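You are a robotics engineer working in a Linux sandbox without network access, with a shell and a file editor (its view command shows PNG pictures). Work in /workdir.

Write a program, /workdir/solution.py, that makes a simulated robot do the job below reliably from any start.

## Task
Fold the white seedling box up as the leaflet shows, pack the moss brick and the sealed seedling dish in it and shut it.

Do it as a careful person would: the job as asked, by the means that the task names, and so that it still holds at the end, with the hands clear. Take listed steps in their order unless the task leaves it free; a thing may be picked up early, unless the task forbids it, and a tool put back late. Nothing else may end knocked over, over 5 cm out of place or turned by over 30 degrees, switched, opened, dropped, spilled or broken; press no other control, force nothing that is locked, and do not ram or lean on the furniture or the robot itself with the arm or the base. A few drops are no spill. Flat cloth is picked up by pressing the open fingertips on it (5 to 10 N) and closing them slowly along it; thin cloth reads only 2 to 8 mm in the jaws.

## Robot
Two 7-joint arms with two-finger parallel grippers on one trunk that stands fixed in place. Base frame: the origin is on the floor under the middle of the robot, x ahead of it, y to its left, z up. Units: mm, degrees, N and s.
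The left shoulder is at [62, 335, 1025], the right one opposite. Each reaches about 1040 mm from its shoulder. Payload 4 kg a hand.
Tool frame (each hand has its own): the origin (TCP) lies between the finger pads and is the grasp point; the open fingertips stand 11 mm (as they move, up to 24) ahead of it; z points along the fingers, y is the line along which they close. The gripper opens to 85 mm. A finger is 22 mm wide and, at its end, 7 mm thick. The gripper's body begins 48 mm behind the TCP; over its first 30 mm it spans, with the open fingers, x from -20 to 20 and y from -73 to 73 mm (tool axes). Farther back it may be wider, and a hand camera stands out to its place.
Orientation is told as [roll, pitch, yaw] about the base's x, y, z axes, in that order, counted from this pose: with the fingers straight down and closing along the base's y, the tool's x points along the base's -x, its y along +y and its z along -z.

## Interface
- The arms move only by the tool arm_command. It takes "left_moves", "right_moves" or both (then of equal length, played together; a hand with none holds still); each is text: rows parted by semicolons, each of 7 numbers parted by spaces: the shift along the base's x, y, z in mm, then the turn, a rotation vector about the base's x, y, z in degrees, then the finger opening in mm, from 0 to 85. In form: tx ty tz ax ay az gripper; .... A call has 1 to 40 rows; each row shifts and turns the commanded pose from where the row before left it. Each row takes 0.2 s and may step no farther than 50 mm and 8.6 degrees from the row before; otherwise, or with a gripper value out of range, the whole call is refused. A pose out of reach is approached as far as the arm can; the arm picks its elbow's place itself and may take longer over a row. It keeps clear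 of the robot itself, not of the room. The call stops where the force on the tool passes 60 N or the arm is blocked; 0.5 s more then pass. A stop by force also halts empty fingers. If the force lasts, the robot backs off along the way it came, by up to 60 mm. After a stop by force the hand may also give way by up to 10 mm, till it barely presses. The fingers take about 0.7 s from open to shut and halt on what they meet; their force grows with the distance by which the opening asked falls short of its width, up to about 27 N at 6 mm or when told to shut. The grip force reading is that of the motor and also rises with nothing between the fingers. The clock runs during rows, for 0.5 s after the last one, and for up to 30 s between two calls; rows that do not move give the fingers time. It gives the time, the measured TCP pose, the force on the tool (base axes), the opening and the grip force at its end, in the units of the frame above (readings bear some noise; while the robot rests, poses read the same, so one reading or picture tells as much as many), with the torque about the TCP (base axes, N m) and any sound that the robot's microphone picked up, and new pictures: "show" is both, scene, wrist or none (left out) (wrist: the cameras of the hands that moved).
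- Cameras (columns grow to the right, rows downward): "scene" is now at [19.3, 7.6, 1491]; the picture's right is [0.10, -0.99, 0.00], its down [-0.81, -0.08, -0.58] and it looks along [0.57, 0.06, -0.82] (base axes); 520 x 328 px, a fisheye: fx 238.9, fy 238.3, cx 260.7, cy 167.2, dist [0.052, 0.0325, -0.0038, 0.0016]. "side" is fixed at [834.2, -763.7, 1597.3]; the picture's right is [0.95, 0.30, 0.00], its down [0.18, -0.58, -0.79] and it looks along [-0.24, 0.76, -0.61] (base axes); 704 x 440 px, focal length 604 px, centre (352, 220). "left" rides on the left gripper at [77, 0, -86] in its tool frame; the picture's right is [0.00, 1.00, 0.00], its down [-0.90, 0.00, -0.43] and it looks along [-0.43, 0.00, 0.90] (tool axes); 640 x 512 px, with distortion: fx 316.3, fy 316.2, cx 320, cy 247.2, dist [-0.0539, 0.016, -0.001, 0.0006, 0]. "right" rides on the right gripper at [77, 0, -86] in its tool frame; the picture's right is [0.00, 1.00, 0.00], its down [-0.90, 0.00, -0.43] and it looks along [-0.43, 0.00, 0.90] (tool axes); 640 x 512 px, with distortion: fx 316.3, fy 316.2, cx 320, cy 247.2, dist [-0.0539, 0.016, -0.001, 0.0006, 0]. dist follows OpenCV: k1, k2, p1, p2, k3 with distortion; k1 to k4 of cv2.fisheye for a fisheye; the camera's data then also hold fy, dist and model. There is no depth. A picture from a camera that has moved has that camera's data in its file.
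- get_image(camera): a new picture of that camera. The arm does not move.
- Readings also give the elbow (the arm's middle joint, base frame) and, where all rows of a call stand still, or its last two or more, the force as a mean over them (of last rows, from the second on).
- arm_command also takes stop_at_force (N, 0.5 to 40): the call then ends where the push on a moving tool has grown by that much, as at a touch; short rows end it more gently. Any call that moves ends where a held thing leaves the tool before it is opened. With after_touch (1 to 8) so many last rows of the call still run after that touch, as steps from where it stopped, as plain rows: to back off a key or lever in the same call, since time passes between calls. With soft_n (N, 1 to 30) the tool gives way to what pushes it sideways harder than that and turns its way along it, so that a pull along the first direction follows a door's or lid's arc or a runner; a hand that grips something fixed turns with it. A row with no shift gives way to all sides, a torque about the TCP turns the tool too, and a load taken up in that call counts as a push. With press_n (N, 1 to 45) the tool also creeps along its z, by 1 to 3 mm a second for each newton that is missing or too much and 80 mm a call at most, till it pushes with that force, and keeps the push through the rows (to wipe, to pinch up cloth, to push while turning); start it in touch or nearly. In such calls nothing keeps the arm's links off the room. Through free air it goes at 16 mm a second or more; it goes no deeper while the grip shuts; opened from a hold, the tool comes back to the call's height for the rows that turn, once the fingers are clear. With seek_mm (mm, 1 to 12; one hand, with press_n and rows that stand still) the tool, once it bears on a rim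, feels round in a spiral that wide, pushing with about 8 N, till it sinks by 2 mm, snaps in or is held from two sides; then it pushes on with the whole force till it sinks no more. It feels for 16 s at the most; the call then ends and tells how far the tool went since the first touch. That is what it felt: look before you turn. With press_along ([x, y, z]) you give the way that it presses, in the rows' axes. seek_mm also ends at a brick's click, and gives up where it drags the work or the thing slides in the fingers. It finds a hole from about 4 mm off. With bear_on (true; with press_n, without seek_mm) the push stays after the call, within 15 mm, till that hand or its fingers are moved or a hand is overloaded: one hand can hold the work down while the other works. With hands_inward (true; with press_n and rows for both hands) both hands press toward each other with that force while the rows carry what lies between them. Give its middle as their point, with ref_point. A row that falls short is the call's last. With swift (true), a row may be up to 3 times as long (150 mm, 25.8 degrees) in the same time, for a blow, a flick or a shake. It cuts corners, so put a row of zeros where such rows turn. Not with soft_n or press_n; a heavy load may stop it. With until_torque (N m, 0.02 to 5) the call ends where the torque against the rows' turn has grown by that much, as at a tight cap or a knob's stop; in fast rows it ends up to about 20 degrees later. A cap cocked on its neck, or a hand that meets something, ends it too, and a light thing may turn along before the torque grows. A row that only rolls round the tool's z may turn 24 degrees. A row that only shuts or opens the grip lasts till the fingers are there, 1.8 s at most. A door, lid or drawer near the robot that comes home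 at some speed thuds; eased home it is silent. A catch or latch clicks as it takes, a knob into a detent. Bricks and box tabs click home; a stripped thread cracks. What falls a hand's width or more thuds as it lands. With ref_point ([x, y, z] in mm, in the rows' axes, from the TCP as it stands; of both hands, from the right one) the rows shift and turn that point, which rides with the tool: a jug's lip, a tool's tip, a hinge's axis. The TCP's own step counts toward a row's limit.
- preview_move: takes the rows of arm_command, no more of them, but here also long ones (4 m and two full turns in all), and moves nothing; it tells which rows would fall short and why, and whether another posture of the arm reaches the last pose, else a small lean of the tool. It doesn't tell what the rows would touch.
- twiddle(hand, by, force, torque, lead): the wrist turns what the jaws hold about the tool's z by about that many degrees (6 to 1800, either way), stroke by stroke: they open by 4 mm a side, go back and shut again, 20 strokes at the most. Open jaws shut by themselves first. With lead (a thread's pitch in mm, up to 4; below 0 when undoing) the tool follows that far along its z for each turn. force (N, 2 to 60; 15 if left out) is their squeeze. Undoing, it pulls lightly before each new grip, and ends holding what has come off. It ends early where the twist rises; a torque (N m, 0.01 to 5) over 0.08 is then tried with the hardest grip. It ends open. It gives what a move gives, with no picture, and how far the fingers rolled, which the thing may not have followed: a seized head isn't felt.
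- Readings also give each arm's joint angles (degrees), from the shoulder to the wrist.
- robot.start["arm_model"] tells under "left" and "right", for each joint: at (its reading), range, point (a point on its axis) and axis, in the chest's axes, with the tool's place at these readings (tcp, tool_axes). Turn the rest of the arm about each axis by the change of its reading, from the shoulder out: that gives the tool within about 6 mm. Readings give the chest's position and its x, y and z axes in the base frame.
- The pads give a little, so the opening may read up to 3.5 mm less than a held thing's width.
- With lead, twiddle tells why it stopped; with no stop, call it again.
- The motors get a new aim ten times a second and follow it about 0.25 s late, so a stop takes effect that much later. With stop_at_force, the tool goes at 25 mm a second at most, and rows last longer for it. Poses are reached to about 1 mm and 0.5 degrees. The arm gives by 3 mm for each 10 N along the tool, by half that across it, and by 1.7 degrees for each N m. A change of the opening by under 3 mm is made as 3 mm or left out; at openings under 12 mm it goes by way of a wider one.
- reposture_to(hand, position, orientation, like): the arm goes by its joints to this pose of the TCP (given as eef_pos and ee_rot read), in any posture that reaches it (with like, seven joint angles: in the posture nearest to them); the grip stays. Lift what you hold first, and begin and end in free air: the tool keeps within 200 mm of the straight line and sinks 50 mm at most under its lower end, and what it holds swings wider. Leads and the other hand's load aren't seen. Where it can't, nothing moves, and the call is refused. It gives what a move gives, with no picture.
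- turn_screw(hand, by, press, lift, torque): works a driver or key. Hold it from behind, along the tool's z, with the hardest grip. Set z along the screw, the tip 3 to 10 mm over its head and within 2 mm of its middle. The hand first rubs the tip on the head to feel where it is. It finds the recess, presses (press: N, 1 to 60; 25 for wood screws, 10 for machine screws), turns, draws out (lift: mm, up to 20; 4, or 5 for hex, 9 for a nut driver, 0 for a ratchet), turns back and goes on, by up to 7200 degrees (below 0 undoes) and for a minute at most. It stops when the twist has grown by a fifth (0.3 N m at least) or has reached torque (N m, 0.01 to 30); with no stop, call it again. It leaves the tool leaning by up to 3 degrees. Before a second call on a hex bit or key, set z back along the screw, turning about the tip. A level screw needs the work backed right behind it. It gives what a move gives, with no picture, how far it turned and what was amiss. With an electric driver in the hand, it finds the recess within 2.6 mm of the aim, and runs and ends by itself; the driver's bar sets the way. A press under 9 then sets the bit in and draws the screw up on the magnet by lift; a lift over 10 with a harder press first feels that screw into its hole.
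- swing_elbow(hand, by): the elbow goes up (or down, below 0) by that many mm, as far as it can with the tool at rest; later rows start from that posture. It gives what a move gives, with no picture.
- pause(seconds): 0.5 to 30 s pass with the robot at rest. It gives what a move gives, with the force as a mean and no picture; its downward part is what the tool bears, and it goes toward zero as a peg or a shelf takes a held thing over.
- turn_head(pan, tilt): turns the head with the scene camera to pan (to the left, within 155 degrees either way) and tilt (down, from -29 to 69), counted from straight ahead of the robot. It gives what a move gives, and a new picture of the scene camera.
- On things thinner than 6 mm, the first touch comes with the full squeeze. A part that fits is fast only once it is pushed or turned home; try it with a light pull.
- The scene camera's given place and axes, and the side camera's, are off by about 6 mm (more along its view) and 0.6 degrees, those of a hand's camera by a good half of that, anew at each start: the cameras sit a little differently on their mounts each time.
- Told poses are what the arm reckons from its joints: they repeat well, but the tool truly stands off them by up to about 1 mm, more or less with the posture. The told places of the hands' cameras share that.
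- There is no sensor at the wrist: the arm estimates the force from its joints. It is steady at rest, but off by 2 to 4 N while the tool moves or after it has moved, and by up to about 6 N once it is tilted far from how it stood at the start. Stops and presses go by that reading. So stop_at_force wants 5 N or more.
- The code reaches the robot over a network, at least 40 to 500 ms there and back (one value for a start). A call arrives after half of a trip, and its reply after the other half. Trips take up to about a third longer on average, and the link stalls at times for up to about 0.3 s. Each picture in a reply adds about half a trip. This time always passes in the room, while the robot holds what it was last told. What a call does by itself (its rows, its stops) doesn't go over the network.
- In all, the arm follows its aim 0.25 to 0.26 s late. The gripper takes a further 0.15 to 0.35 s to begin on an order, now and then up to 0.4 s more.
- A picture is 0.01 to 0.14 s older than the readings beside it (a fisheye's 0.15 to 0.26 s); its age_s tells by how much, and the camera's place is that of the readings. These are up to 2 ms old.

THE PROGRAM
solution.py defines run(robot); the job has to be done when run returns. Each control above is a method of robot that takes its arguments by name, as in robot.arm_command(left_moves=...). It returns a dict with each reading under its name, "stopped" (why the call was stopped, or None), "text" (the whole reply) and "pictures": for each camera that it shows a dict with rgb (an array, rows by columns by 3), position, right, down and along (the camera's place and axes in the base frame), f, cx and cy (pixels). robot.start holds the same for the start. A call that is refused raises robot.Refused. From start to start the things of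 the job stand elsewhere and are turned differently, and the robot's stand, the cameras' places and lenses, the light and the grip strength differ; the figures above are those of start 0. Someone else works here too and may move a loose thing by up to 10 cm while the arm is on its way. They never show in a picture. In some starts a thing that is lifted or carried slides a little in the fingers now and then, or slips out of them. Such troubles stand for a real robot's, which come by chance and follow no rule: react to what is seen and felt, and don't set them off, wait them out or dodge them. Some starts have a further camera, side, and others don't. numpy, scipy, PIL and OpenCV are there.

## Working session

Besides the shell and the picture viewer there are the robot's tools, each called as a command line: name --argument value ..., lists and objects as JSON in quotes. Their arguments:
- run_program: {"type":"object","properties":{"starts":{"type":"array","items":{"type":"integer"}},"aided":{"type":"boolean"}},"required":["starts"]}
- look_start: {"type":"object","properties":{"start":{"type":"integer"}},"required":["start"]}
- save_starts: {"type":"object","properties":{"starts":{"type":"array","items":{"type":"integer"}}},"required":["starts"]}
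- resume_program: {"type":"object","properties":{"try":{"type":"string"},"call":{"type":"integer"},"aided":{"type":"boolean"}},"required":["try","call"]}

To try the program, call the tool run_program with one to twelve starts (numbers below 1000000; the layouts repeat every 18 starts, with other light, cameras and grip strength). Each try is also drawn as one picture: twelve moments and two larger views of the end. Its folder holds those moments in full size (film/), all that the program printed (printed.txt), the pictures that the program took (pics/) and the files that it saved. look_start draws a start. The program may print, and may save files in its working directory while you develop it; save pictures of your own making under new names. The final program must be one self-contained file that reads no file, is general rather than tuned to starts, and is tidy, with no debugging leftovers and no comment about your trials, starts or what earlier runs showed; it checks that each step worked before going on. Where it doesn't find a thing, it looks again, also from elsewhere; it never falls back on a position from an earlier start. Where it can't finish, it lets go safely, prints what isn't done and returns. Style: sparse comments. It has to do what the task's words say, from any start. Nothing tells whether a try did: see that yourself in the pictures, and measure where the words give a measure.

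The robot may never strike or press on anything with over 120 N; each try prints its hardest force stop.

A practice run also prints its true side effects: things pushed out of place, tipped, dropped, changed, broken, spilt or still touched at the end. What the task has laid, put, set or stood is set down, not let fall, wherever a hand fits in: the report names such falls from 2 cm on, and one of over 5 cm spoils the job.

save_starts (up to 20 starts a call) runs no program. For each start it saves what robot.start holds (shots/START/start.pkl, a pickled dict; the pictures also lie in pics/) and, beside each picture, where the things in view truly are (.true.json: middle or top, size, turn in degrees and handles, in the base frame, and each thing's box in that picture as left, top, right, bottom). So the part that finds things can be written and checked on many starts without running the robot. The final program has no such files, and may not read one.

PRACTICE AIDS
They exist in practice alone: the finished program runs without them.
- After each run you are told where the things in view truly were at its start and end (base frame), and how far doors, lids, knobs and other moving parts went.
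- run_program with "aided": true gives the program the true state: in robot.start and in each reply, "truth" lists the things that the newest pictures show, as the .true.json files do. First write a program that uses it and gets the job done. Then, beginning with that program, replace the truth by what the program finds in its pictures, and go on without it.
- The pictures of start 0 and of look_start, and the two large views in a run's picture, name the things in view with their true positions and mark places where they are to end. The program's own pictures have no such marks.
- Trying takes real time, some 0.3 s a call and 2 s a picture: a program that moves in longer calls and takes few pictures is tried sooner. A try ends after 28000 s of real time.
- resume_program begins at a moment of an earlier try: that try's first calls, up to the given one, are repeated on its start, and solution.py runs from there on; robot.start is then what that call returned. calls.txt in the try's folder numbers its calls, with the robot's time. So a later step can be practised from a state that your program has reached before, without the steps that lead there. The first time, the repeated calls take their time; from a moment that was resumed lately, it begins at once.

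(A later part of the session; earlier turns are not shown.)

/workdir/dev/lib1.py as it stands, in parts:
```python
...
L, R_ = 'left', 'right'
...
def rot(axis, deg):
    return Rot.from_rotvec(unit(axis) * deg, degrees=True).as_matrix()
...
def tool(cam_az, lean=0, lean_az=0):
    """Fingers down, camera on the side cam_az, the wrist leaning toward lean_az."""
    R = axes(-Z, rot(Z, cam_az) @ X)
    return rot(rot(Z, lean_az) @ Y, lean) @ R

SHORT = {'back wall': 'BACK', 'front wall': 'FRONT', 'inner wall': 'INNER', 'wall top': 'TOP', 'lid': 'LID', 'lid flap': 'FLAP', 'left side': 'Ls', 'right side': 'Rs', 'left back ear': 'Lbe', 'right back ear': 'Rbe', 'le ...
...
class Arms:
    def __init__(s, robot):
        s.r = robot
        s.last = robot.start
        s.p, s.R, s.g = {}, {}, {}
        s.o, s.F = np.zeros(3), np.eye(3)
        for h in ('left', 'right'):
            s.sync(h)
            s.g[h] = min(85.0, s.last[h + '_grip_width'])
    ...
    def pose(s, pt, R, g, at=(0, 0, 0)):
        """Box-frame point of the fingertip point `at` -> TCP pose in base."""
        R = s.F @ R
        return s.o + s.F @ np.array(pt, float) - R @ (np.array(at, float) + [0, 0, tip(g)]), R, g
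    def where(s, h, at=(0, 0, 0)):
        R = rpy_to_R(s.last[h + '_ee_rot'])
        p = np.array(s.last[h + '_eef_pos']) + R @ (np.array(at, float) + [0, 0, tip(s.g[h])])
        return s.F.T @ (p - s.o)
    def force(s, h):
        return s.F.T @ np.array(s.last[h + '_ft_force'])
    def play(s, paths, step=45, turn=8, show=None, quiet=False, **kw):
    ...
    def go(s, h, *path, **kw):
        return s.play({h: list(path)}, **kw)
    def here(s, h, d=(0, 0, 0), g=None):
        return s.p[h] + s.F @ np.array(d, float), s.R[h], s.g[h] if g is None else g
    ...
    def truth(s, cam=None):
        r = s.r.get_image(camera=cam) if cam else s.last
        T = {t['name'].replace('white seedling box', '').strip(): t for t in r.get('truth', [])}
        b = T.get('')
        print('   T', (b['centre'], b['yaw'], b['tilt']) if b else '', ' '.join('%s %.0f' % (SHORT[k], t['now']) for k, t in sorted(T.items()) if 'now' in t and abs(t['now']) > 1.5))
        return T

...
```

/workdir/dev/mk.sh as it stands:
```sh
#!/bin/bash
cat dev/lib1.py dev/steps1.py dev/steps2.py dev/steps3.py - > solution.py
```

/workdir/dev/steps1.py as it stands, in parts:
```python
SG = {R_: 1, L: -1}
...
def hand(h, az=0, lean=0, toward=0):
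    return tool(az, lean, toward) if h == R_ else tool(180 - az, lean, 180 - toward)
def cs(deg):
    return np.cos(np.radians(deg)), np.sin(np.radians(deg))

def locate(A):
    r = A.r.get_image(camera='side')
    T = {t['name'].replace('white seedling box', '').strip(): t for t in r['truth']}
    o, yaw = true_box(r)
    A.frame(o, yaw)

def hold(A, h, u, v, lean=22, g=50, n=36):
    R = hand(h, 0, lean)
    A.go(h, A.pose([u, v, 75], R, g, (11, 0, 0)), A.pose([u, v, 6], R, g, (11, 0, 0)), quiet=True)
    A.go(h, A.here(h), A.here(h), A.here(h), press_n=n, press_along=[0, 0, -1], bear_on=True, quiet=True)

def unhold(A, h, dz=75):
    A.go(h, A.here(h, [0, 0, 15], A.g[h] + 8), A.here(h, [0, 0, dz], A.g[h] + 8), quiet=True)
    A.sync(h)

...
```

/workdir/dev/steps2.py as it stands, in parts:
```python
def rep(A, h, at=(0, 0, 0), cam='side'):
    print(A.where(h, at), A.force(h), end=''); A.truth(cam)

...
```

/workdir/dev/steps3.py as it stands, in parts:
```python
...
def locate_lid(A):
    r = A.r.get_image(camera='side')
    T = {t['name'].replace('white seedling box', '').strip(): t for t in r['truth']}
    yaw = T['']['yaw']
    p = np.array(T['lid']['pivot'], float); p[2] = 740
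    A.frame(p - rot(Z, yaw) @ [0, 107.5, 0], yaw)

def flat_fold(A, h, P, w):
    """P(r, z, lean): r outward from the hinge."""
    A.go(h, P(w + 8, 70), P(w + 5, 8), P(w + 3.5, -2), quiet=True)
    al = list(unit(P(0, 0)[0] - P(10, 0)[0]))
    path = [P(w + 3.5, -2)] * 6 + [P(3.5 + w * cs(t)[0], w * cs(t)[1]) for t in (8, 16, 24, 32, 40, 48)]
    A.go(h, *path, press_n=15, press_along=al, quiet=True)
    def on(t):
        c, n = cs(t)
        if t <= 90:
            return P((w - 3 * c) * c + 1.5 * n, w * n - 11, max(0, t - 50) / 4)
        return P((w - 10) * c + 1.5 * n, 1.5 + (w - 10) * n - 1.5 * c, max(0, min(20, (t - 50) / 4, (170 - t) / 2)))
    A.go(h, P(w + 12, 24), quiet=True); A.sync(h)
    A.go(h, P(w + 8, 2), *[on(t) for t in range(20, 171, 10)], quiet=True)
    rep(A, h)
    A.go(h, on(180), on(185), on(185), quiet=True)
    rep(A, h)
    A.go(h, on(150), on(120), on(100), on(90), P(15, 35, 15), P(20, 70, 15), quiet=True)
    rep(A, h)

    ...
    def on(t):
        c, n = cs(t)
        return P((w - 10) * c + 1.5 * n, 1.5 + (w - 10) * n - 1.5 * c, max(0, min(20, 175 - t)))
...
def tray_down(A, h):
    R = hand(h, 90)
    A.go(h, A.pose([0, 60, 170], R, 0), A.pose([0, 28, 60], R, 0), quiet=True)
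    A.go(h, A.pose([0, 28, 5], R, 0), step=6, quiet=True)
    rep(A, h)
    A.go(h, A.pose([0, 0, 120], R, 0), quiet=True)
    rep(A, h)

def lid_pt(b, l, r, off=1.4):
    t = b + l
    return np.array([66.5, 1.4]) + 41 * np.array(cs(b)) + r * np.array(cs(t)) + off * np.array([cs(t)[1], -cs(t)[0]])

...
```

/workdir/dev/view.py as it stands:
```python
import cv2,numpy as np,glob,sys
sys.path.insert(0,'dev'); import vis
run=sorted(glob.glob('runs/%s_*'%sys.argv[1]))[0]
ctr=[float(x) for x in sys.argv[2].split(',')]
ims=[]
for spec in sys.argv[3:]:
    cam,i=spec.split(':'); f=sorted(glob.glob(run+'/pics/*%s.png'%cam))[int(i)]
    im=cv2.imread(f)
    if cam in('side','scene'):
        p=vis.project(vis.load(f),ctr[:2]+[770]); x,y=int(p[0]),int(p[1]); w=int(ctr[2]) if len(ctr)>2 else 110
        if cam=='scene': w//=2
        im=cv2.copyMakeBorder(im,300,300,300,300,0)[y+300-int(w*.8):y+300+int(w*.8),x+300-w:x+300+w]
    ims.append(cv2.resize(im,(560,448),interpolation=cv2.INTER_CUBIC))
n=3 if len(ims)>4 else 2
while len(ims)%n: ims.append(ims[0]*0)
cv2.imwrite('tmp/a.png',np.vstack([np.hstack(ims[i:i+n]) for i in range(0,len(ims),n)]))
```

resume_program --try "runs/049_start13" --call 286 --aided true

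```text
start 13: the program ran to its end; ended at 353 s after 12 calls; force stops 0; side effects: seedling box lid is still touched; picture: runs/051_start13/film.png
truly, at the start (base frame, mm): white seedling box middle [478.0, 129.0, 741.0], turned -78.0 degrees; moss brick middle [712.0, -54.0, 748.0], turned 27.0 degrees; white seedling box inside top [479.0, 129.0, 743.0], turned -78.0 degrees; sealed seedling dish middle [546.0, -74.0, 748.0], turned 115.0 degrees; white seedling box right side middle [500.0, 24.0, 741.0], turned to 0.0 degrees (shut 90.0, open 0.0); red vent plug middle [728.0, -170.0, 750.0], turned 135.0 degrees; white seedling box right front ear middle [413.0, 6.0, 741.0], turned to -0.0 degrees (shut 90.0, open 0.0); white seedling box left side middle [456.0, 234.0, 741.0], turned to 0.0 degrees (shut 90.0, open 0.0); white seedling box right back ear middle [584.0, 42.0, 741.0], turned to 0.0 degrees (shut 90.0, open 0.0); white seedling box left back ear middle [541.0, 251.0, 741.0], turned to 0.0 degrees (shut 90.0, open 0.0); white seedling box left front ear middle [369.0, 216.0, 741.0], turned to -0.0 degrees (shut 90.0, open 0.0); white seedling box back wall middle [563.0, 147.0, 741.0], turned to -0.0 degrees (shut 90.0, open 0.0); red vent plug middle [774.0, -216.0, 750.0], turned 135.0 degrees; white seedling box left lid wing middle [626.0, 259.0, 741.0], turned to 0.0 degrees (shut 90.0, open 0.0); white seedling box front wall middle [392.0, 111.0, 741.0], turned to -0.0 degrees (shut 90.0, open 0.0); white seedling box right lid wing middle [666.0, 69.0, 741.0], turned to 0.0 degrees (shut 90.0, open 0.0)
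truly, at the end (base frame, mm): white seedling box middle [413.0, 100.0, 742.0], turned -78.0 degrees; moss brick middle [712.0, -54.0, 748.0], turned 27.0 degrees; sealed seedling dish middle [546.0, -74.0, 748.0], turned 115.0 degrees; white seedling box lid flap middle [360.0, 88.0, 799.0], turned to 89.5 degrees (shut 90.0, open 0.0); white seedling box wall top middle [351.0, 87.0, 783.0], turned to 81.1 degrees (shut 90.0, open 0.0); white seedling box front wall middle [348.0, 86.0, 762.0], turned to 89.3 degrees (shut 90.0, open 0.0); white seedling box inner wall middle [355.0, 87.0, 763.0], turned to 97.8 degrees (shut 90.0, open 0.0); white seedling box lid middle [422.0, 102.0, 799.0], turned to 77.5 degrees (shut 90.0, open 0.0); white seedling box left lid wing middle [398.0, 180.0, 785.0], turned to 90.6 degrees (shut 90.0, open 0.0); white seedling box right lid wing middle [433.0, 20.0, 785.0], turned to 90.8 degrees (shut 90.0, open 0.0); white seedling box right side middle [431.0, 15.0, 762.0], turned to 89.2 degrees (shut 90.0, open 0.0); white seedling box left side middle [395.0, 185.0, 762.0], turned to 88.4 degrees (shut 90.0, open 0.0); white seedling box back wall middle [479.0, 114.0, 762.0], turned to 87.3 degrees (shut 90.0, open 0.0); white seedling box left back ear middle [461.0, 175.0, 763.0], turned to 92.2 degrees (shut 90.0, open 0.0)
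truly, parts that move: white seedling box right side turns from 90 (shut) to 0 (open) degrees: 0 at the start, 0 to 89.2 on the way, 89.2 at the end; white seedling box right front ear turns from 90 (shut) to 0 (open) degrees: -0 at the start, -0 to -0 on the way, -0 at the end; white seedling box left side turns from 90 (shut) to 0 (open) degrees: 0 at the start, 0 to 88.4 on the way, 88.4 at the end; white seedling box right back ear turns from 90 (shut) to 0 (open) degrees: 0 at the start, 0 to 0 on the way, 0 at the end; white seedling box left back ear turns from 90 (shut) to 0 (open) degrees: 0 at the start, 0 to 92.2 on the way, 92.2 at the end; white seedling box left front ear turns from 90 (shut) to 0 (open) degrees: -0 at the start, -0 to -0 on the way, -0 at the end; white seedling box back wall turns from 90 (shut) to 0 (open) degrees: -0 at the start, -0 to 90.7 on the way, 87.3 at the end; white seedling box left lid wing turns from 90 (shut) to 0 (open) degrees: 0 at the start, 0 to 90.6 on the way, 90.6 at the end
[ 1.  -0.   0.3]
[ -7.8 -46.   85.4] [ 1.1 -0.4 -0.5]   T ([408.0, 94.0, 741.0], -78.0, 0) BACK 91 FRONT 89 INNER 98 Lbe 92 Lw 91 Ls 88 LID 70 FLAP 92 Rw 91 Rs 89 TOP 81
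   !! right hand out of reach, approached as far as the arm can: row 3 (row 3: the arm would meet the robot's body; short by 20.0 mm and 0.0 degrees)
[  70.7 -117.9   89.9] [ 4.5 -0.1 -0.7]   T ([408.0, 94.0, 741.0], -78.0, 0) BACK 91 FRONT 89 INNER 98 Lbe 92 Lw 91 Ls 88 LID 70 FLAP 92 Rw 91 Rs 89 TOP 81
[ 12.3 -62.3  53.5] [ 3.4 -3.2  0.2]   T ([414.0, 99.0, 741.0], -78.0, 0) BACK 91 FRONT 89 INNER 98 Lbe 92 Lw 91 Ls 88 LID 70 FLAP 95 Rw 91 Rs 89 TOP 81
[ -8.4 -48.6  77.7] [1.4 0.6 2.4]   T ([413.0, 100.0, 742.0], -78.0, 0) BACK 91 FRONT 89 INNER 98 Lbe 92 Lw 91 Ls 88 LID 74 FLAP 94 Rw 91 Rs 89 TOP 81
[ -8.  -47.1  76.3] [-0.8  3.4 13.2]   T ([413.0, 100.0, 742.0], -78.0, 0) BACK 87 FRONT 89 INNER 98 Lbe 92 Lw 91 Ls 88 LID 78 FLAP 90 Rw 91 Rs 89 TOP 81
```

```bash
cd /workdir && cat >> dev/steps3.py <<'E'

def tuck3(A, H=R_, N=L):
    s = SG[H]
    RN = tool(90, 6, 90)
    un = -15 * s
    top = lambda l, r=124.2: A.pose([un, *(lid_pt(90, l, r) + (-9, -0.5))], RN, 0, (-11, 0, 0))
    R = rot(Y, 10 * s) @ tool(270, 26, 270)
    PH = lambda v, z: A.pose([s * 50, v, z], R, 0, (-11, 0, 0))
    A.go(H, PH(-100, 80), PH(-70, 58), PH(-54, 56), PH(-54, 49), quiet=True)
    A.go(H, *[A.here(H)] * 3, press_n=15, press_along=[0, 0, -1], bear_on=True, quiet=True)
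    print(A.where(H, (-11, 0, 0)), end=''); rep(A, H)
    for l in (66, 70, 74, 77, 79):
        A.go(N, top(l), quiet=True)
        rep(A, N)
        if A.force(N)[2] > 25: return
    A.go(H, PH(-62, 58), PH(-90, 75), PH(-120, 110), quiet=True)
    rep(A, N)
    for l in (83, 87, 89, 91, 93):
        A.go(N, top(l, 124.2 - (l - 78) * 0.7), quiet=True)
        rep(A, N)
        if A.force(N)[2] > 25: break
    A.go(N, A.here(N, [0, 0, 8]), quiet=True)
    rep(A, N)
    A.go(N, A.here(N, [0, 0, 14]), quiet=True)
    rep(A, N)
E
dev/mk.sh <<'E'
def run(robot):
    A = Arms(robot)
    A.g = {L: 0, R_: 0}
    locate(A)
    tuck3(A)
    robot.get_image(camera='scene')
E
```

```text
(no output)
```

resume_program --try "runs/049_start13" --call 284 --aided true

```text
start 13: the program ran to its end; ended at 362 s after 31 calls; force stops 0; side effects: seedling box lid is still touched; picture: runs/052_start13/film.png
truly, at the start (base frame, mm): white seedling box middle [478.0, 129.0, 741.0], turned -78.0 degrees; moss brick middle [712.0, -54.0, 748.0], turned 27.0 degrees; white seedling box inside top [479.0, 129.0, 743.0], turned -78.0 degrees; sealed seedling dish middle [546.0, -74.0, 748.0], turned 115.0 degrees; white seedling box right side middle [500.0, 24.0, 741.0], turned to 0.0 degrees (shut 90.0, open 0.0); red vent plug middle [728.0, -170.0, 750.0], turned 135.0 degrees; white seedling box right front ear middle [413.0, 6.0, 741.0], turned to -0.0 degrees (shut 90.0, open 0.0); white seedling box left side middle [456.0, 234.0, 741.0], turned to 0.0 degrees (shut 90.0, open 0.0); white seedling box right back ear middle [584.0, 42.0, 741.0], turned to 0.0 degrees (shut 90.0, open 0.0); white seedling box left back ear middle [541.0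, 251.0, 741.0], turned to 0.0 degrees (shut 90.0, open 0.0); white seedling box left front ear middle [369.0, 216.0, 741.0], turned to -0.0 degrees (shut 90.0, open 0.0); white seedling box back wall middle [563.0, 147.0, 741.0], turned to -0.0 degrees (shut 90.0, open 0.0); red vent plug middle [774.0, -216.0, 750.0], turned 135.0 degrees; white seedling box left lid wing middle [626.0, 259.0, 741.0], turned to 0.0 degrees (shut 90.0, open 0.0); white seedling box front wall middle [392.0, 111.0, 741.0], turned to -0.0 degrees (shut 90.0, open 0.0); white seedling box right lid wing middle [666.0, 69.0, 741.0], turned to 0.0 degrees (shut 90.0, open 0.0)
truly, at the end (base frame, mm): white seedling box middle [413.0, 99.0, 741.0], turned -77.0 degrees; moss brick middle [712.0, -54.0, 748.0], turned 27.0 degrees; white seedling box inside top [414.0, 99.0, 743.0], turned -77.0 degrees; sealed seedling dish middle [546.0, -74.0, 748.0], turned 115.0 degrees; white seedling box lid flap middle [359.0, 86.0, 781.0], turned to 92.2 degrees (shut 90.0, open 0.0); white seedling box wall top middle [351.0, 84.0, 783.0], turned to 81.1 degrees (shut 90.0, open 0.0); white seedling box inner wall middle [355.0, 85.0, 763.0], turned to 97.8 degrees (shut 90.0, open 0.0); white seedling box lid middle [420.0, 100.0, 790.0], turned to 85.1 degrees (shut 90.0, open 0.0); white seedling box front wall middle [348.0, 84.0, 762.0], turned to 89.3 degrees (shut 90.0, open 0.0); white seedling box left lid wing middle [397.0, 179.0, 775.0], turned to 90.6 degrees (shut 90.0, open 0.0); white seedling box left side middle [393.0, 183.0, 762.0], turned to 89.1 degrees (shut 90.0, open 0.0); white seedling box right lid wing middle [433.0, 19.0, 775.0], turned to 90.8 degrees (shut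 90.0, open 0.0); white seedling box right side middle [432.0, 14.0, 762.0], turned to 89.1 degrees (shut 90.0, open 0.0); white seedling box back wall middle [478.0, 113.0, 762.0], turned to 87.9 degrees (shut 90.0, open 0.0); white seedling box left back ear middle [460.0, 174.0, 762.0], turned to 91.9 degrees (shut 90.0, open 0.0)
truly, parts that move: white seedling box right side turns from 90 (shut) to 0 (open) degrees: 0 at the start, 0 to 89.2 on the way, 89.1 at the end; white seedling box right front ear turns from 90 (shut) to 0 (open) degrees: -0 at the start, -0 to 90.1 on the way, 89.5 at the end; white seedling box left side turns from 90 (shut) to 0 (open) degrees: 0 at the start, 0 to 89.1 on the way, 89.1 at the end; white seedling box right back ear turns from 90 (shut) to 0 (open) degrees: 0 at the start, 0 to 92 on the way, 92 at the end; white seedling box left back ear turns from 90 (shut) to 0 (open) degrees: 0 at the start, 0 to 92.2 on the way, 91.9 at the end; white seedling box left front ear turns from 90 (shut) to 0 (open) degrees: -0 at the start, -0 to 90.1 on the way, 89.5 at the end; white seedling box back wall turns from 90 (shut) to 0 (open) degrees: -0 at the start, -0 to 90.7 on the way, 87.9 at the end; white seedling box left lid wing turns from 90 (shut) to 0 (open) degrees: 0 at the start, 0 to 90.6 on the way, 90.6 at the end
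[ 50.6 -54.3  49.4][ 49.7 -64.1  44.6] [ 4.8 -3.1 15.7]   T ([409.0, 96.0, 742.0], -78.0, 0) FRONT 89 INNER 98 Lfe 90 Lw 91 Ls 88 LID 61 FLAP 92 Rbe 92 Rfe 90 Rw 91 Rs 89 TOP 81
[-15.1 -44.2  93.1] [0.3 1.4 0. ]   T ([409.0, 96.0, 742.0], -78.0, 0) FRONT 89 INNER 98 Lfe 90 Lw 91 Ls 88 LID 66 FLAP 92 Rbe 92 Rfe 90 Rw 91 Rs 89 TOP 81
[-15.1 -47.3  85.7] [-0.4  2.1  1.8]   T ([409.0, 96.0, 742.0], -78.0, 0) BACK 91 FRONT 89 INNER 98 Lfe 90 Lw 91 Ls 88 LID 69 FLAP 103 Rfe 90 Rw 91 Rs 89 TOP 81
[-14.8 -50.4  75.9] [-0.8  1.7  0.6]   T ([409.0, 96.0, 742.0], -78.0, 0) BACK 91 FRONT 89 INNER 98 Lfe 90 Lw 91 Ls 88 LID 74 FLAP 105 Rfe 90 Rw 91 Rs 89 TOP 81
[-14.9 -52.1  70.3] [0.4 0.9 1.7]   T ([409.0, 96.0, 742.0], -78.0, 0) BACK 90 FRONT 89 INNER 98 Lfe 90 Lw 91 Ls 88 LID 77 FLAP 106 Rfe 90 Rw 91 Rs 89 TOP 81
[-14.9 -52.7  66.7] [0.1 2.7 2.6]   T ([409.0, 96.0, 742.0], -78.0, 0) BACK 90 FRONT 89 INNER 98 Lfe 90 Lw 91 Ls 88 LID 79 FLAP 107 Rfe 90 Rw 91 Rs 89 TOP 81
[-15.1 -52.9  66.1] [0.1 0.3 1. ]   T ([410.0, 98.0, 741.0], -77.0, 0) BACK 91 FRONT 89 INNER 98 Lfe 90 Lw 91 Ls 88 LID 79 FLAP 97 Rfe 90 Rw 91 Rs 89 TOP 81
[-14.7 -51.3  56.5] [-0.2  0.   2.8]   T ([410.0, 98.0, 741.0], -77.0, 0) BACK 90 FRONT 89 INNER 98 Lfe 90 Lw 91 Ls 88 LID 84 FLAP 95 Rfe 90 Rw 91 Rs 89 TOP 81
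[-15.3 -49.2  48.7] [0.5 0.6 0.7]   T ([411.0, 98.0, 741.0], -77.0, 0) BACK 90 FRONT 89 INNER 98 Lfe 90 Lw 91 Ls 89 LID 88 FLAP 92 Rfe 90 Rw 91 Rs 89 TOP 81
[-14.8 -48.1  44.4] [ 1.5 -0.2  0.6]   T ([412.0, 98.0, 741.0], -77.0, 0) BACK 90 FRONT 89 INNER 98 Lfe 90 Lw 91 Ls 89 LID 90 FLAP 92 Rfe 90 Rw 91 Rs 89 TOP 81
[-14.9 -47.4  43.5] [-0.8 -2.   8.2]   T ([412.0, 98.0, 741.0], -77.0, 0) BACK 90 FRONT 89 INNER 98 Lfe 90 Lw 91 Ls 89 LID 91 FLAP 92 Rfe 90 Rw 91 Rs 89 TOP 81
[-14.7 -46.5  43. ] [-1.5 -3.8 16.4]   T ([412.0, 98.0, 741.0], -77.0, 0) BACK 90 FRONT 91 INNER 98 Lfe 90 Lw 91 Ls 89 LID 91 FLAP 92 Rfe 90 Rw 91 Rs 89 TOP 81
[-15.6 -44.9  44.2] [0.9 1.  1. ]   T ([413.0, 98.0, 741.0], -77.0, 0) BACK 90 FRONT 89 INNER 98 Lfe 90 Lw 91 Ls 89 LID 91 FLAP 92 Rfe 90 Rw 91 Rs 89 TOP 81
[-15.4 -45.1  58.4] [ 1.1  0.2 -1. ]   T ([413.0, 99.0, 741.0], -77.0, 0) BACK 88 FRONT 89 INNER 98 Lfe 90 Lw 91 Ls 89 LID 85 FLAP 92 Rfe 90 Rw 91 Rs 89 TOP 81
```

```bash
cd /workdir && tail -9 runs/052_start13/calls.txt | tr '\n' '|'; dev/mk.sh <<'E'
def run(robot):
    A = Arms(robot)
    A.g = {L: 0, R_: 0}
    locate(A)
    RN = tool(90, 6, 90)
    top = lambda l, r=124.2: A.pose([-15, *(lid_pt(90, l, r) + (-9, -0.5))], RN, 0, (-11, 0, 0))
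    def T():
        t = A.r.get_image(camera='side')['truth']
        d = {x['name'][19:]: x.get('now') for x in t}
        print(A.where(L), [d.get(k) for k in ('back wall', 'lid', 'lid flap')])
    for wait in (0, 4):
        for i in range(wait): robot.pause(seconds=30)
        for l in (89, 87, 84, 78, 70, 60, 50, 42):
            A.go(L, top(l, 117), quiet=True); T()
        if wait == 0:
            for l in (50, 60, 66):
                A.go(L, top(l, 117), quiet=True); T()
    robot.pause(seconds=30); T()
E
```

```text
307 358.9 s arm_command|308 359.0 s get_image|309 359.9 s arm_command|310 360.0 s get_image|311 360.8 s arm_command|312 360.9 s get_image|313 361.7 s arm_command|314 361.8 s get_image|315 362.0 s get_image|
```

resume_program --try "runs/052_start13" --call 310 --aided true

```text
start 13: the program ran to its end; ended at 532 s after 45 calls; force stops 0; side effects: seedling box lid is still touched; picture: runs/053_start13/film.png
truly, at the start (base frame, mm): white seedling box middle [478.0, 129.0, 741.0], turned -78.0 degrees; moss brick middle [712.0, -54.0, 748.0], turned 27.0 degrees; white seedling box inside top [479.0, 129.0, 743.0], turned -78.0 degrees; sealed seedling dish middle [546.0, -74.0, 748.0], turned 115.0 degrees; white seedling box right side middle [500.0, 24.0, 741.0], turned to 0.0 degrees (shut 90.0, open 0.0); red vent plug middle [728.0, -170.0, 750.0], turned 135.0 degrees; white seedling box right front ear middle [413.0, 6.0, 741.0], turned to -0.0 degrees (shut 90.0, open 0.0); white seedling box left side middle [456.0, 234.0, 741.0], turned to 0.0 degrees (shut 90.0, open 0.0); white seedling box right back ear middle [584.0, 42.0, 741.0], turned to 0.0 degrees (shut 90.0, open 0.0); white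 seedling box left back ear middle [541.0, 251.0, 741.0], turned to 0.0 degrees (shut 90.0, open 0.0); white seedling box left front ear middle [369.0, 216.0, 741.0], turned to -0.0 degrees (shut 90.0, open 0.0); white seedling box back wall middle [563.0, 147.0, 741.0], turned to -0.0 degrees (shut 90.0, open 0.0); red vent plug middle [774.0, -216.0, 750.0], turned 135.0 degrees; white seedling box left lid wing middle [626.0, 259.0, 741.0], turned to 0.0 degrees (shut 90.0, open 0.0); white seedling box front wall middle [392.0, 111.0, 741.0], turned to -0.0 degrees (shut 90.0, open 0.0); white seedling box right lid wing middle [666.0, 69.0, 741.0], turned to 0.0 degrees (shut 90.0, open 0.0)
truly, at the end (base frame, mm): white seedling box middle [415.0, 99.0, 741.0], turned -77.0 degrees; moss brick middle [712.0, -54.0, 748.0], turned 27.0 degrees; white seedling box inside top [417.0, 99.0, 743.0], turned -77.0 degrees; sealed seedling dish middle [546.0, -74.0, 748.0], turned 115.0 degrees; white seedling box lid flap middle [389.0, 93.0, 849.0], turned to 92.0 degrees (shut 90.0, open 0.0); white seedling box lid middle [444.0, 106.0, 822.0], turned to 62.8 degrees (shut 90.0, open 0.0); white seedling box left lid wing middle [414.0, 183.0, 812.0], turned to 90.0 degrees (shut 90.0, open 0.0); white seedling box wall top middle [353.0, 85.0, 783.0], turned to 82.4 degrees (shut 90.0, open 0.0); white seedling box right lid wing middle [451.0, 23.0, 812.0], turned to 90.1 degrees (shut 90.0, open 0.0); white seedling box inner wall middle [357.0, 86.0, 763.0], turned to 96.5 degrees (shut 90.0, open 0.0); white seedling box front wall middle [350.0, 84.0, 762.0], turned to 89.3 degrees (shut 90.0, open 0.0); white seedling box left side middle [396.0, 184.0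, 762.0], turned to 89.1 degrees (shut 90.0, open 0.0); white seedling box back wall middle [485.0, 115.0, 762.0], turned to 76.2 degrees (shut 90.0, open 0.0); white seedling box left back ear middle [463.0, 175.0, 762.0], turned to 88.3 degrees (shut 90.0, open 0.0); white seedling box right side middle [434.0, 14.0, 762.0], turned to 89.1 degrees (shut 90.0, open 0.0); white seedling box right back ear middle [491.0, 51.0, 762.0], turned to 88.3 degrees (shut 90.0, open 0.0)
truly, parts that move: white seedling box right side turns from 90 (shut) to 0 (open) degrees: 0 at the start, 0 to 89.2 on the way, 89.1 at the end; white seedling box right front ear turns from 90 (shut) to 0 (open) degrees: -0 at the start, -0 to -0 on the way, -0 at the end; white seedling box left side turns from 90 (shut) to 0 (open) degrees: 0 at the start, 0 to 89.2 on the way, 89.1 at the end; white seedling box right back ear turns from 90 (shut) to 0 (open) degrees: 0 at the start, 0 to 88.3 on the way, 88.3 at the end; white seedling box left back ear turns from 90 (shut) to 0 (open) degrees: 0 at the start, 0 to 92.4 on the way, 88.3 at the end; white seedling box left front ear turns from 90 (shut) to 0 (open) degrees: -0 at the start, -0 to -0 on the way, -0 at the end; white seedling box back wall turns from 90 (shut) to 0 (open) degrees: -0 at the start, -0 to 90.7 on the way, 76.2 at the end; white seedling box left lid wing turns from 90 (shut) to 0 (open) degrees: 0 at the start, 0 to 90.6 on the way, 90 at the end
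[-14.5 -49.4  43.1] [90.0, 90.9, 92.2]
[-14.6 -46.7  42.1] [89.8, 91.7, 92.1]
[-15.6 -46.6  47.9] [89.1, 89.3, 92.1]
[-15.8 -44.   59.8] [86.5, 85.7, 92.1]
[-15.  -40.   75.8] [85.2, 79.3, 92.1]
[-15.7 -30.8  94.3] [83.5, 71.8, 92.1]
[-15.8 -19.  110.7] [80.6, 65.6, 92.1]
[-15.6  -6.8 122.6] [76.2, 62.8, 92.1]
[-15.3 -19.1 110.8] [80.5, 65.7, 92.1]
[-15.6 -30.7  93.7] [83.6, 71.9, 92.1]
[-15.4 -36.5  82.5] [84.6, 76.6, 92.1]
[-15.2 -45.6  41.7] [90.1, 91.6, 92.0]
[-15.1 -46.4  41.9] [90.0, 91.5, 92.0]
[-15.5 -46.3  48.3] [88.9, 89.2, 92.0]
[-15.2 -44.4  59.5] [86.5, 85.8, 92.0]
[-15.2 -39.2  75.5] [85.1, 79.4, 92.0]
[-15.  -30.8  94.3] [83.5, 71.6, 92.0]
[-15.7 -19.1 110.9] [80.5, 65.5, 92.0]
[-15.3  -7.3 122.6] [76.1, 62.8, 92.0]
[-15.3  -7.3 122.6] [76.2, 62.8, 92.0]
```

```bash
cd /workdir && sed -n '246,250p' runs/047_start13/calls.txt | tr '\n' '|'; python3 - <<'E'
s=open('dev/steps3.py').read()
s=s.replace('def flat_fold(A, h, P, w):','def flat_fold(A, h, P, w, end=170):')
s=s.replace("""range(20, 171, 10)], quiet=True)
    rep(A, h)
    A.go(h, on(180), on(185), on(185), quiet=True)
    rep(A, h)
    A.go(h, on(150), on(120), on(100), on(90), P(15, 35, 15), P(20, 70, 15), quiet=True)""","""range(20, end + 1, 10)], quiet=True)
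    if end > 160: A.go(h, on(180), on(185), on(185), quiet=True)
    rep(A, h)
    A.go(h, *[on(t) for t in (150, 120, 100, 90) if t < end], P(40 if end < 160 else 15, 35, 15), P(40, 70, 15), quiet=True)""")
s+='''
def flap_pt(b, l, f, d, off=1.4):
    t = b + l + f
    return lid_pt(b, l, 122.8, 0) + d * np.array(cs(t)) + off * np.array([cs(t)[1], -cs(t)[0]])

def close3(A, H=R_, N=L):
    s = SG[H]
    R = tool(270, 25, 270)
    PH = lambda a, g: A.pose([s * 86.5, -35 - a * cs(25)[1], 26 + a * cs(25)[0]], R, g)
    A.go(H, A.pose([100, -20, 170], hand(H, 0), 30), A.pose([100, -50, 150], hand(H, -45), 30), PH(70, 30), PH(0, 30), *[PH(0, 0)] * 3, quiet=True)
    A.go(H, A.here(H, [0, 0, -4]), quiet=True)
    RN = tool(270)
    un = -20 * s
    def P(b, l, r=110, d=(0, 0)):
        q = (lid_pt(b, 0, 124) - [0, 14] if l == 0 and b < 90 else lid_pt(b, l, r)) + d
        return A.pose([un, *q], RN, 0, (11, 0, 0))
    A.go(N, A.pose([-100, 230, 200], tool(225), 0), A.pose([un, 230, 200], RN, 0), P(37, 0, d=(20, 0)), P(37, 0), quiet=True)
    A.go(N, *[P(b, 0) for b in range(45, 90, 7)], *[P(90, l) for l in range(0, 39, 6)], quiet=True)
    rep(A, N)
    Q = lambda l, f, d=20, lean=0: A.pose([un, *flap_pt(90, l, f, d)], tool(270, lean, 270), 0, (-11, 0, 0))
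    A.go(N, P(90, 37, 117), P(90, 38, 125), P(90, 38, 124.2, (-12, 0)), Q(38, 56), quiet=True)
    rep(A, N)
    A.go(H, *[PH(0, 20)] * 3, PH(40, 20), A.pose([s * 170, -80, 110], R, 20), quiet=True)
    rep(A, N)
    RB = tool(90, 12, 90)
    B = lambda u, v, z: A.pose([u, v, z], RB, 50, (-11, 0, 0))
    A.go(H, A.pose([s * 190, 0, 110], hand(H, -30), 50), A.pose([s * 190, 110, 110], hand(H, 45), 50), B(s * 120, 110, 60), B(un, 100, 45), B(un, 75, 34), B(un, 67.5, 34), quiet=True)
    rep(A, H)
    for q in [(46, 62, 20, 3), (54, 72, 20, 6), (62, 84, 20, 9), (68, 96, 20, 12), (72, 104, 20, 12), (76, 104, 20, 12), (78, 103, 20, 12)]:
        A.go(N, Q(*q), quiet=True)
        rep(A, N)
    A.go(N, A.here(N, [0, -8, 1]), quiet=True)
    rep(A, N)
    T = lambda v, z: A.pose([un, v, z], RN, 0)
    A.go(N, A.here(N, [0, -4, 30]), T(-45, 80), T(-45, 44), quiet=True)
    rep(A, N)
    A.go(N, T(-45, 40), quiet=True)
    rep(A, N)
    A.play({N: [T(-45, 60), T(-65, 120)], H: [B(un, 90, 40), B(un, 100, 120)]}, quiet=True)
    rep(A, N)
    A.r.pause(seconds=20)
    rep(A, N)
'''
open('dev/steps3.py','w').write(s)
E
dev/mk.sh <<'E'
def run(robot):
    A = Arms(robot)
    A.g = {L: 0, R_: 38}
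    locate_lid(A)
    A.go(L, A.pose([-100, 230, 120], tool(135), 0), A.pose([-20, 280, 100], tool(90), 0), quiet=True)
    hold(A, R_, 32, 155, 30, 20)
    PF = lambda r, z, lean=0: A.pose([-18, 230.3 + r, z], tool(90, lean, 90), 0, (-11, 0, 0))
    flat_fold(A, L, PF, 32.7, 100)
    A.go(L, A.pose([-100, 230, 120], tool(135), 0), A.pose([-170, 180, 120], tool(180), 0), quiet=True)
    unhold(A, R_)
    locate_lid(A)
    A.go(R_, A.pose([20, 120, 180], hand(R_, 45), 0), quiet=True)
    tray_down(A, R_)
    locate(A)
    close3(A)
    robot.get_image(camera='scene')
E
```

```text
246 284.7 s arm_command|247 285.9 s arm_command|248 286.0 s get_image|249 289.8 s arm_command|250 291.1 s arm_command|
```

resume_program --try "runs/047_start13" --call 248 --aided true

```text
start 13: the program ran to its end; ended at 377 s after 57 calls; force stops 0; side effects: none; picture: runs/054_start13/film.png
truly, at the start (base frame, mm): white seedling box middle [478.0, 129.0, 741.0], turned -78.0 degrees; moss brick middle [712.0, -54.0, 748.0], turned 27.0 degrees; white seedling box inside top [479.0, 129.0, 743.0], turned -78.0 degrees; sealed seedling dish middle [546.0, -74.0, 748.0], turned 115.0 degrees; white seedling box right side middle [500.0, 24.0, 741.0], turned to 0.0 degrees (shut 90.0, open 0.0); red vent plug middle [728.0, -170.0, 750.0], turned 135.0 degrees; white seedling box right front ear middle [413.0, 6.0, 741.0], turned to -0.0 degrees (shut 90.0, open 0.0); white seedling box left side middle [456.0, 234.0, 741.0], turned to 0.0 degrees (shut 90.0, open 0.0); white seedling box right back ear middle [584.0, 42.0, 741.0], turned to 0.0 degrees (shut 90.0, open 0.0); white seedling box left back ear middle [541.0, 251.0, 741.0], turned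 to 0.0 degrees (shut 90.0, open 0.0); white seedling box left front ear middle [369.0, 216.0, 741.0], turned to -0.0 degrees (shut 90.0, open 0.0); white seedling box back wall middle [563.0, 147.0, 741.0], turned to -0.0 degrees (shut 90.0, open 0.0); red vent plug middle [774.0, -216.0, 750.0], turned 135.0 degrees; white seedling box left lid wing middle [626.0, 259.0, 741.0], turned to 0.0 degrees (shut 90.0, open 0.0); white seedling box front wall middle [392.0, 111.0, 741.0], turned to -0.0 degrees (shut 90.0, open 0.0); white seedling box right lid wing middle [666.0, 69.0, 741.0], turned to 0.0 degrees (shut 90.0, open 0.0)
truly, at the end (base frame, mm): white seedling box middle [412.0, 96.0, 741.0], turned -78.0 degrees; moss brick middle [712.0, -54.0, 748.0], turned 27.0 degrees; white seedling box inside top [414.0, 96.0, 743.0], turned -78.0 degrees; sealed seedling dish middle [546.0, -74.0, 748.0], turned 115.0 degrees; white seedling box wall top middle [350.0, 83.0, 783.0], turned to 81.1 degrees (shut 90.0, open 0.0); white seedling box right lid wing middle [530.0, 37.0, 836.0], turned to 90.8 degrees (shut 90.0, open 0.0); white seedling box inner wall middle [353.0, 83.0, 763.0], turned to 97.8 degrees (shut 90.0, open 0.0); white seedling box front wall middle [347.0, 82.0, 762.0], turned to 89.3 degrees (shut 90.0, open 0.0); white seedling box right side middle [430.0, 11.0, 762.0], turned to 89.1 degrees (shut 90.0, open 0.0); white seedling box right back ear middle [486.0, 46.0, 762.0], turned to 92.0 degrees (shut 90.0, open 0.0); white seedling box left side middle [394.0, 181.0, 762.0], turned to 88.4 degrees (shut 90.0, open 0.0); white seedling box left back ear middle [460.0, 171.0, 762.0], turned to 92.2 degrees (shut 90.0, open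 0.0); white seedling box lid middle [527.0, 120.0, 829.0], turned to 23.5 degrees (shut 90.0, open 0.0); white seedling box back wall middle [491.0, 112.0, 756.0], turned to 45.7 degrees (shut 90.0, open 0.0); white seedling box lid flap middle [541.0, 123.0, 900.0], turned to 47.1 degrees (shut 90.0, open 0.0); white seedling box left lid wing middle [497.0, 197.0, 836.0], turned to 90.6 degrees (shut 90.0, open 0.0)
truly, parts that move: white seedling box right side turns from 90 (shut) to 0 (open) degrees: 0 at the start, 0 to 89.1 on the way, 89.1 at the end; white seedling box right front ear turns from 90 (shut) to 0 (open) degrees: -0 at the start, -0 to -0 on the way, -0 at the end; white seedling box left side turns from 90 (shut) to 0 (open) degrees: 0 at the start, 0 to 88.5 on the way, 88.4 at the end; white seedling box right back ear turns from 90 (shut) to 0 (open) degrees: 0 at the start, 0 to 92.1 on the way, 92 at the end; white seedling box left back ear turns from 90 (shut) to 0 (open) degrees: 0 at the start, 0 to 92.2 on the way, 92.2 at the end; white seedling box left front ear turns from 90 (shut) to 0 (open) degrees: -0 at the start, -0 to -0 on the way, -0 at the end; white seedling box back wall turns from 90 (shut) to 0 (open) degrees: -0 at the start, -0 to 90.7 on the way, 45.7 at the end; white seedling box left lid wing turns from 90 (shut) to 0 (open) degrees: 0 at the start, 0 to 172 on the way, 90.6 at the end
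D 49 FLAP 57 Rbe 92 Rw 91 Rs 89 TOP 81
   !! left hand out of reach, approached as far as the arm can: row 1 (row 1: the arm would meet the other arm; short by 30.0 mm and 4.0 degrees)
[-19.6 -55.3 117.1] [1.6 1.4 2.5]   T ([413.0, 96.0, 741.0], -78.0, 0) BACK 91 FRONT 89 INNER 98 Lbe 92 Lw 91 Ls 88 LID 49 FLAP 57 Rbe 92 Rw 91 Rs 89 TOP 81
   !! left hand out of reach, approached as far as the arm can: row 1 (row 1: the arm would meet the other arm; short by 35.0 mm and 4.0 degrees)
[-19.6 -55.3 117.1] [1.5 1.4 2.5]   T ([413.0, 96.0, 741.0], -78.0, 0) BACK 91 FRONT 89 INNER 98 Lbe 92 Lw 91 Ls 88 LID 49 FLAP 57 Rbe 92 Rw 91 Rs 89 TOP 81
   !! left hand out of reach, approached as far as the arm can: row 1 (row 1: the arm would meet the other arm; short by 37.0 mm and 4.0 degrees)
[-19.6 -55.3 117.1] [1.4 1.6 2.4]   T ([413.0, 96.0, 741.0], -78.0, 0) BACK 91 FRONT 89 INNER 98 Lbe 92 Lw 91 Ls 88 LID 49 FLAP 57 Rbe 92 Rw 91 Rs 89 TOP 81
[-19.8 -63.5 118.3] [0.4 1.6 1.7]   T ([414.0, 96.0, 741.0], -78.0, 0) BACK 91 FRONT 89 INNER 98 Lbe 92 Lw 91 Ls 88 LID 47 FLAP 56 Rbe 92 Rw 91 Rs 89 TOP 81
   !! left hand out of reach, approached as far as the arm can: row 1 (row 1: the arm would meet the other arm; short by 24.0 mm and 0.0 degrees)
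[-19.9 -63.3 124.3] [ 0.1  0.7 -1.6]   T ([412.0, 96.0, 741.0], -78.0, 0) BACK 46 FRONT 89 INNER 98 Lbe 92 Lw 91 Ls 88 LID 24 FLAP 47 Rbe 92 Rw 91 Rs 89 TOP 81
   !! left hand out of reach, approached as far as the arm can: row 1 (row 1: the arm would meet the other arm; short by 11.0 mm and 0.0 degrees)
[-20.  -57.1  92.3] [-0.  -1.7  0.9]   T ([412.0, 96.0, 741.0], -78.0, 0) BACK 46 FRONT 89 INNER 98 Lbe 92 Lw 91 Ls 88 LID 24 FLAP 47 Rbe 92 Rw 91 Rs 89 TOP 81
   ** stops so far 1
   ** stopped in row 5 (left hand) the arm was blocked (arm near the other arm); the commanded pose is now the measured one
left t 356.0 tip [-20.  -53.7  84.8] err [  0.   10.5 -35.2] F [-0.1 -0.1  0.2] g 0.0 stopped in row 5 (left hand): the arm was blocked (arm near the other  
right t 356.0 tip [135.   52.8  90.5] err [155.7 -61.2 -26.7] F [ 2.2 -0.4  0. ] g 50.0 stopped in row 5 (left hand): the arm was blocked (arm near the other  
[-20.  -53.7  84.8] [-0.1 -0.1  0.2]   T ([412.0, 96.0, 741.0], -78.0, 0) BACK 46 FRONT 89 INNER 98 Lbe 92 Lw 91 Ls 88 LID 24 FLAP 47 Rbe 92 Rw 91 Rs 89 TOP 81
[-20.  -53.7  84.8] [-0.1 -0.1  0.2]   T ([412.0, 96.0, 741.0], -78.0, 0) BACK 46 FRONT 89 INNER 98 Lbe 92 Lw 91 Ls 88 LID 24 FLAP 47 Rbe 92 Rw 91 Rs 89 TOP 81
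```

```bash
cd /workdir && head -16 runs/054_start13/printed.txt | cut -c1-200 | sed 's/FRONT 89 INNER 98//; s/Lbe.*Ls 88//'; python3 dev/view.py 054 430,95,200 side:9 side:10
```

```text
[-18.1 240.9  22. ] [ 0.1  7.2 -2.8]   T ([424.0, 97.0, 781.0], -79.0, 37) BACK 36   FLAP 95 Rbe 92 Rw 91 Rs 88 TOP 81
[-17.9 281.3  67.2] [ 0.4 -0.5 -1.7]   T ([424.0, 97.0, 781.0], -79.0, 37) BACK 36   FLAP 47 Rbe 92 Rw 91 Rs 88 TOP 81
[-0.2 28.   4.3] [ 2.8 -0.2  2.3]   T ([410.0, 95.0, 741.0], -79.0, 0) BACK 37   FLAP 47 Rbe 92 Rw 91 Rs 88 TOP 81
[ -0.4   0.1 120.1] [0.5 0.  1.1]   T ([410.0, 95.0, 741.0], -79.0, 0) BACK 37   FLAP 47 Rbe 92 Rw 91 Rs 88 TOP 81
[-19.6  14.4 132.6] [1.3 1.9 2.4]   T ([409.0, 96.0, 741.0], -78.0, 0) BACK 91   LID 35 FLAP 47 Rbe 92 Rw 91 Rs 89 TOP 81
[-20.6 -40.1 139. ] [ 0.2  2.5 -0.4]   T ([409.0, 96.0, 741.0], -78.0, 0) BACK 91   LID 39 FLAP 51 Rbe 92 Rw 91 Rs 89 TOP 81
[-19.5 -40.  139. ] [-0.1  0.6  0. ]   T ([409.0, 95.0, 741.0], -78.0, 0) BACK 91   LID 38 FLAP 52 Rbe 92 Rw 91 Rs 89 TOP 81
   !! right hand out of reach, approached as far as the arm can: row 13 (row 13: the arm would meet the other arm; short by 8.0 mm and 5.0 degrees)
[190.8  36.3 109.4] [ 1.9 -0.7  1.9]   T ([409.0, 95.0, 741.0], -78.0, 0) BACK 91   LID 38 FLAP 53 Rbe 92 Rw 91 Rs 89 TOP 81
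[-20.1 -52.9 122.3] [1.1 1.4 2.7]   T ([411.0, 96.0, 741.0], -78.0, 0) BACK 91   LID 46 FLAP 57 Rbe 92 Rw 91 Rs 89 TOP 81
   !! left hand out of reach, approached as far as the arm can: row 1 (row 1: the arm would meet the other arm; short by 17.0 mm and 2.0 degrees)
[-18.7 -55.3 117.8] [1.1 1.  2.3]   T ([413.0, 96.0, 741.0], -78.0, 0) BACK 91   LID 48 FLAP 57 Rbe 92 Rw 91 Rs 89 TOP 81
   !! left hand out of reach, approached as far as the arm can: row 1 (row 1: the arm would meet the other arm; short by 38.0 mm and 6.0 degrees)
[-19.6 -55.3 117.2] [1.8 1.4 2.5]   T ([413.0, 96.0, 741.0], -78.0, 0) BACK 91   LID 49 FLAP 57 Rbe 92 Rw 91 Rs 89 TOP 81
   !! left hand out of reach, approached as far as the arm can: row 1 (row 1: the arm would meet the other arm; short by 26.0 mm and 4.0 degrees)
[-19.6 -55.3 117.1] [1.5 1.4 2.5]   T ([413.0, 96.0, 741.0], -78.0, 0) BACK 91   LID 49 FLAP 57 Rbe 92 Rw 91 Rs 89 TOP 81
```

View /workdir/tmp/a.png

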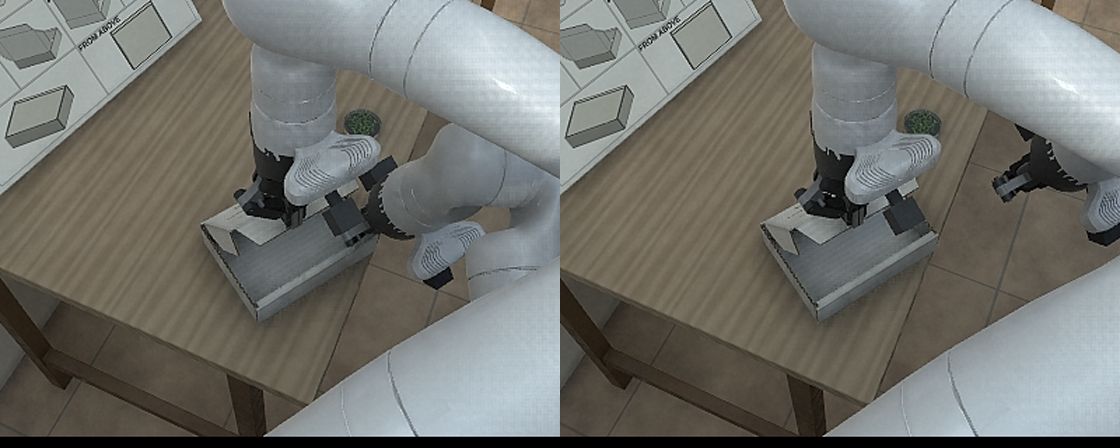

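```bash
cd /workdir && sed -n '266,270p' runs/054_start13/calls.txt | tr '\n' '|'; python3 - <<'E'
s=open('dev/lib1.py').read()
s=s.replace("""' '.join('%s %.0f' % (SHORT[k], t['now']) for k, t in sorted(T.items()) if 'now' in t and abs(t['now']) > 1.5))""","""' '.join('%s %.0f' % (SHORT[k], t['now']) for k, t in sorted(T.items()) if 'now' in t and abs(t['now'] - s.was.get(k, 0)) > 0.9))
        s.was.update({k: t['now'] for k, t in T.items() if 'now' in t and abs(t['now'] - s.was.get(k, 0)) > 0.9})""")
s=s.replace("        s.r = robot\n","        s.r = robot\n        s.was = {}\n")
open('dev/lib1.py','w').write(s)
E
cat >> dev/steps3.py <<'E'

def close4(A, H=R_, N=L):
    s = SG[H]
    R = tool(270, 25, 270)
    PH = lambda a, g: A.pose([s * 86.5, -35 - a * cs(25)[1], 26 + a * cs(25)[0]], R, g)
    A.go(H, A.pose([100, -20, 170], hand(H, 0), 30), A.pose([100, -50, 150], hand(H, -45), 30), PH(70, 30), PH(0, 30), *[PH(0, 0)] * 3, quiet=True)
    A.go(H, A.here(H, [0, 0, -4]), quiet=True)
    RN = tool(90, 6, 90)
    un = -45 * s
    def P(b, l, r=110, d=(0, 0)):
        q = (lid_pt(b, 0, 124) - [0, 14] if l == 0 and b < 90 else lid_pt(b, l, r)) + d
        return A.pose([un, *q], RN, 0, (-11, 0, 0))
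    A.go(N, A.pose([-100, 230, 200], tool(135), 0), A.pose([un, 230, 200], RN, 0), P(37, 0, d=(20, 0)), P(37, 0), quiet=True)
    A.go(N, *[P(b, 0) for b in range(45, 90, 7)], *[P(90, l) for l in range(0, 39, 6)], quiet=True)
    top = lambda l: P(90, l, 124.2, (-9, -0.5))
    A.go(N, P(90, 37, 117), P(90, 38, 125), top(38), quiet=True)
    A.go(H, *[PH(0, 20)] * 3, PH(40, 20), A.pose([s * 150, -100, 110], R, 0), quiet=True)
    A.go(N, top(44), top(50), quiet=True)
    rep(A, N)
    Q = lambda l, f, d=20, lean=10, dz=0: A.pose([35 * s, *(flap_pt(90, l, f, d) + [0, dz])], rot(Y, 10 * s) @ tool(270, lean, 270), 0, (-11, 0, 0))
    A.go(H, A.pose([s * 120, -90, 150], tool(270, 15, 290), 0), Q(50, 47, dz=25), Q(51, 58), quiet=True)
    rep(A, H)
    print(A.last['left_elbow'], A.last['right_elbow'])
    RB = tool(90, 12, 90)
    B = lambda v, z: A.pose([0, v, z], RB, 80, (-11, 0, 0))
    A.go(N, A.here(N, [0, 5, 20]), A.pose([un, 60, 140], RB, 80), B(90, 80), B(78, 32), B(67.5, 32), quiet=True)
    rep(A, N)
    for q in [(56, 72), (62, 84), (68, 96), (72, 104), (76, 104), (78, 103)]:
        A.go(H, Q(*q), quiet=True)
        rep(A, H)
    A.go(H, A.here(H, [0, -8, 1]), quiet=True)
    rep(A, H)
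    T = lambda v, z: A.pose([20 * s, v, z], tool(270), 0)
    A.go(H, A.here(H, [0, -4, 30]), T(-45, 80), T(-45, 44), quiet=True)
    rep(A, H)
    A.go(H, T(-45, 41), quiet=True)
    rep(A, H)
    A.play({H: [T(-45, 60), T(-65, 120)], N: [B(90, 40), B(100, 120)]}, quiet=True)
    rep(A, H)
    A.r.pause(seconds=30)
    rep(A, H)
E
dev/mk.sh <<'E'
def run(robot):
    A = Arms(robot)
    A.g = {L: 0, R_: 0}
    locate(A)
    close4(A)
    robot.get_image(camera='scene')
E
```

```text
266 315.3 s get_image|267 316.5 s arm_command|268 316.6 s get_image|269 316.8 s get_image|270 327.1 s arm_command|
```

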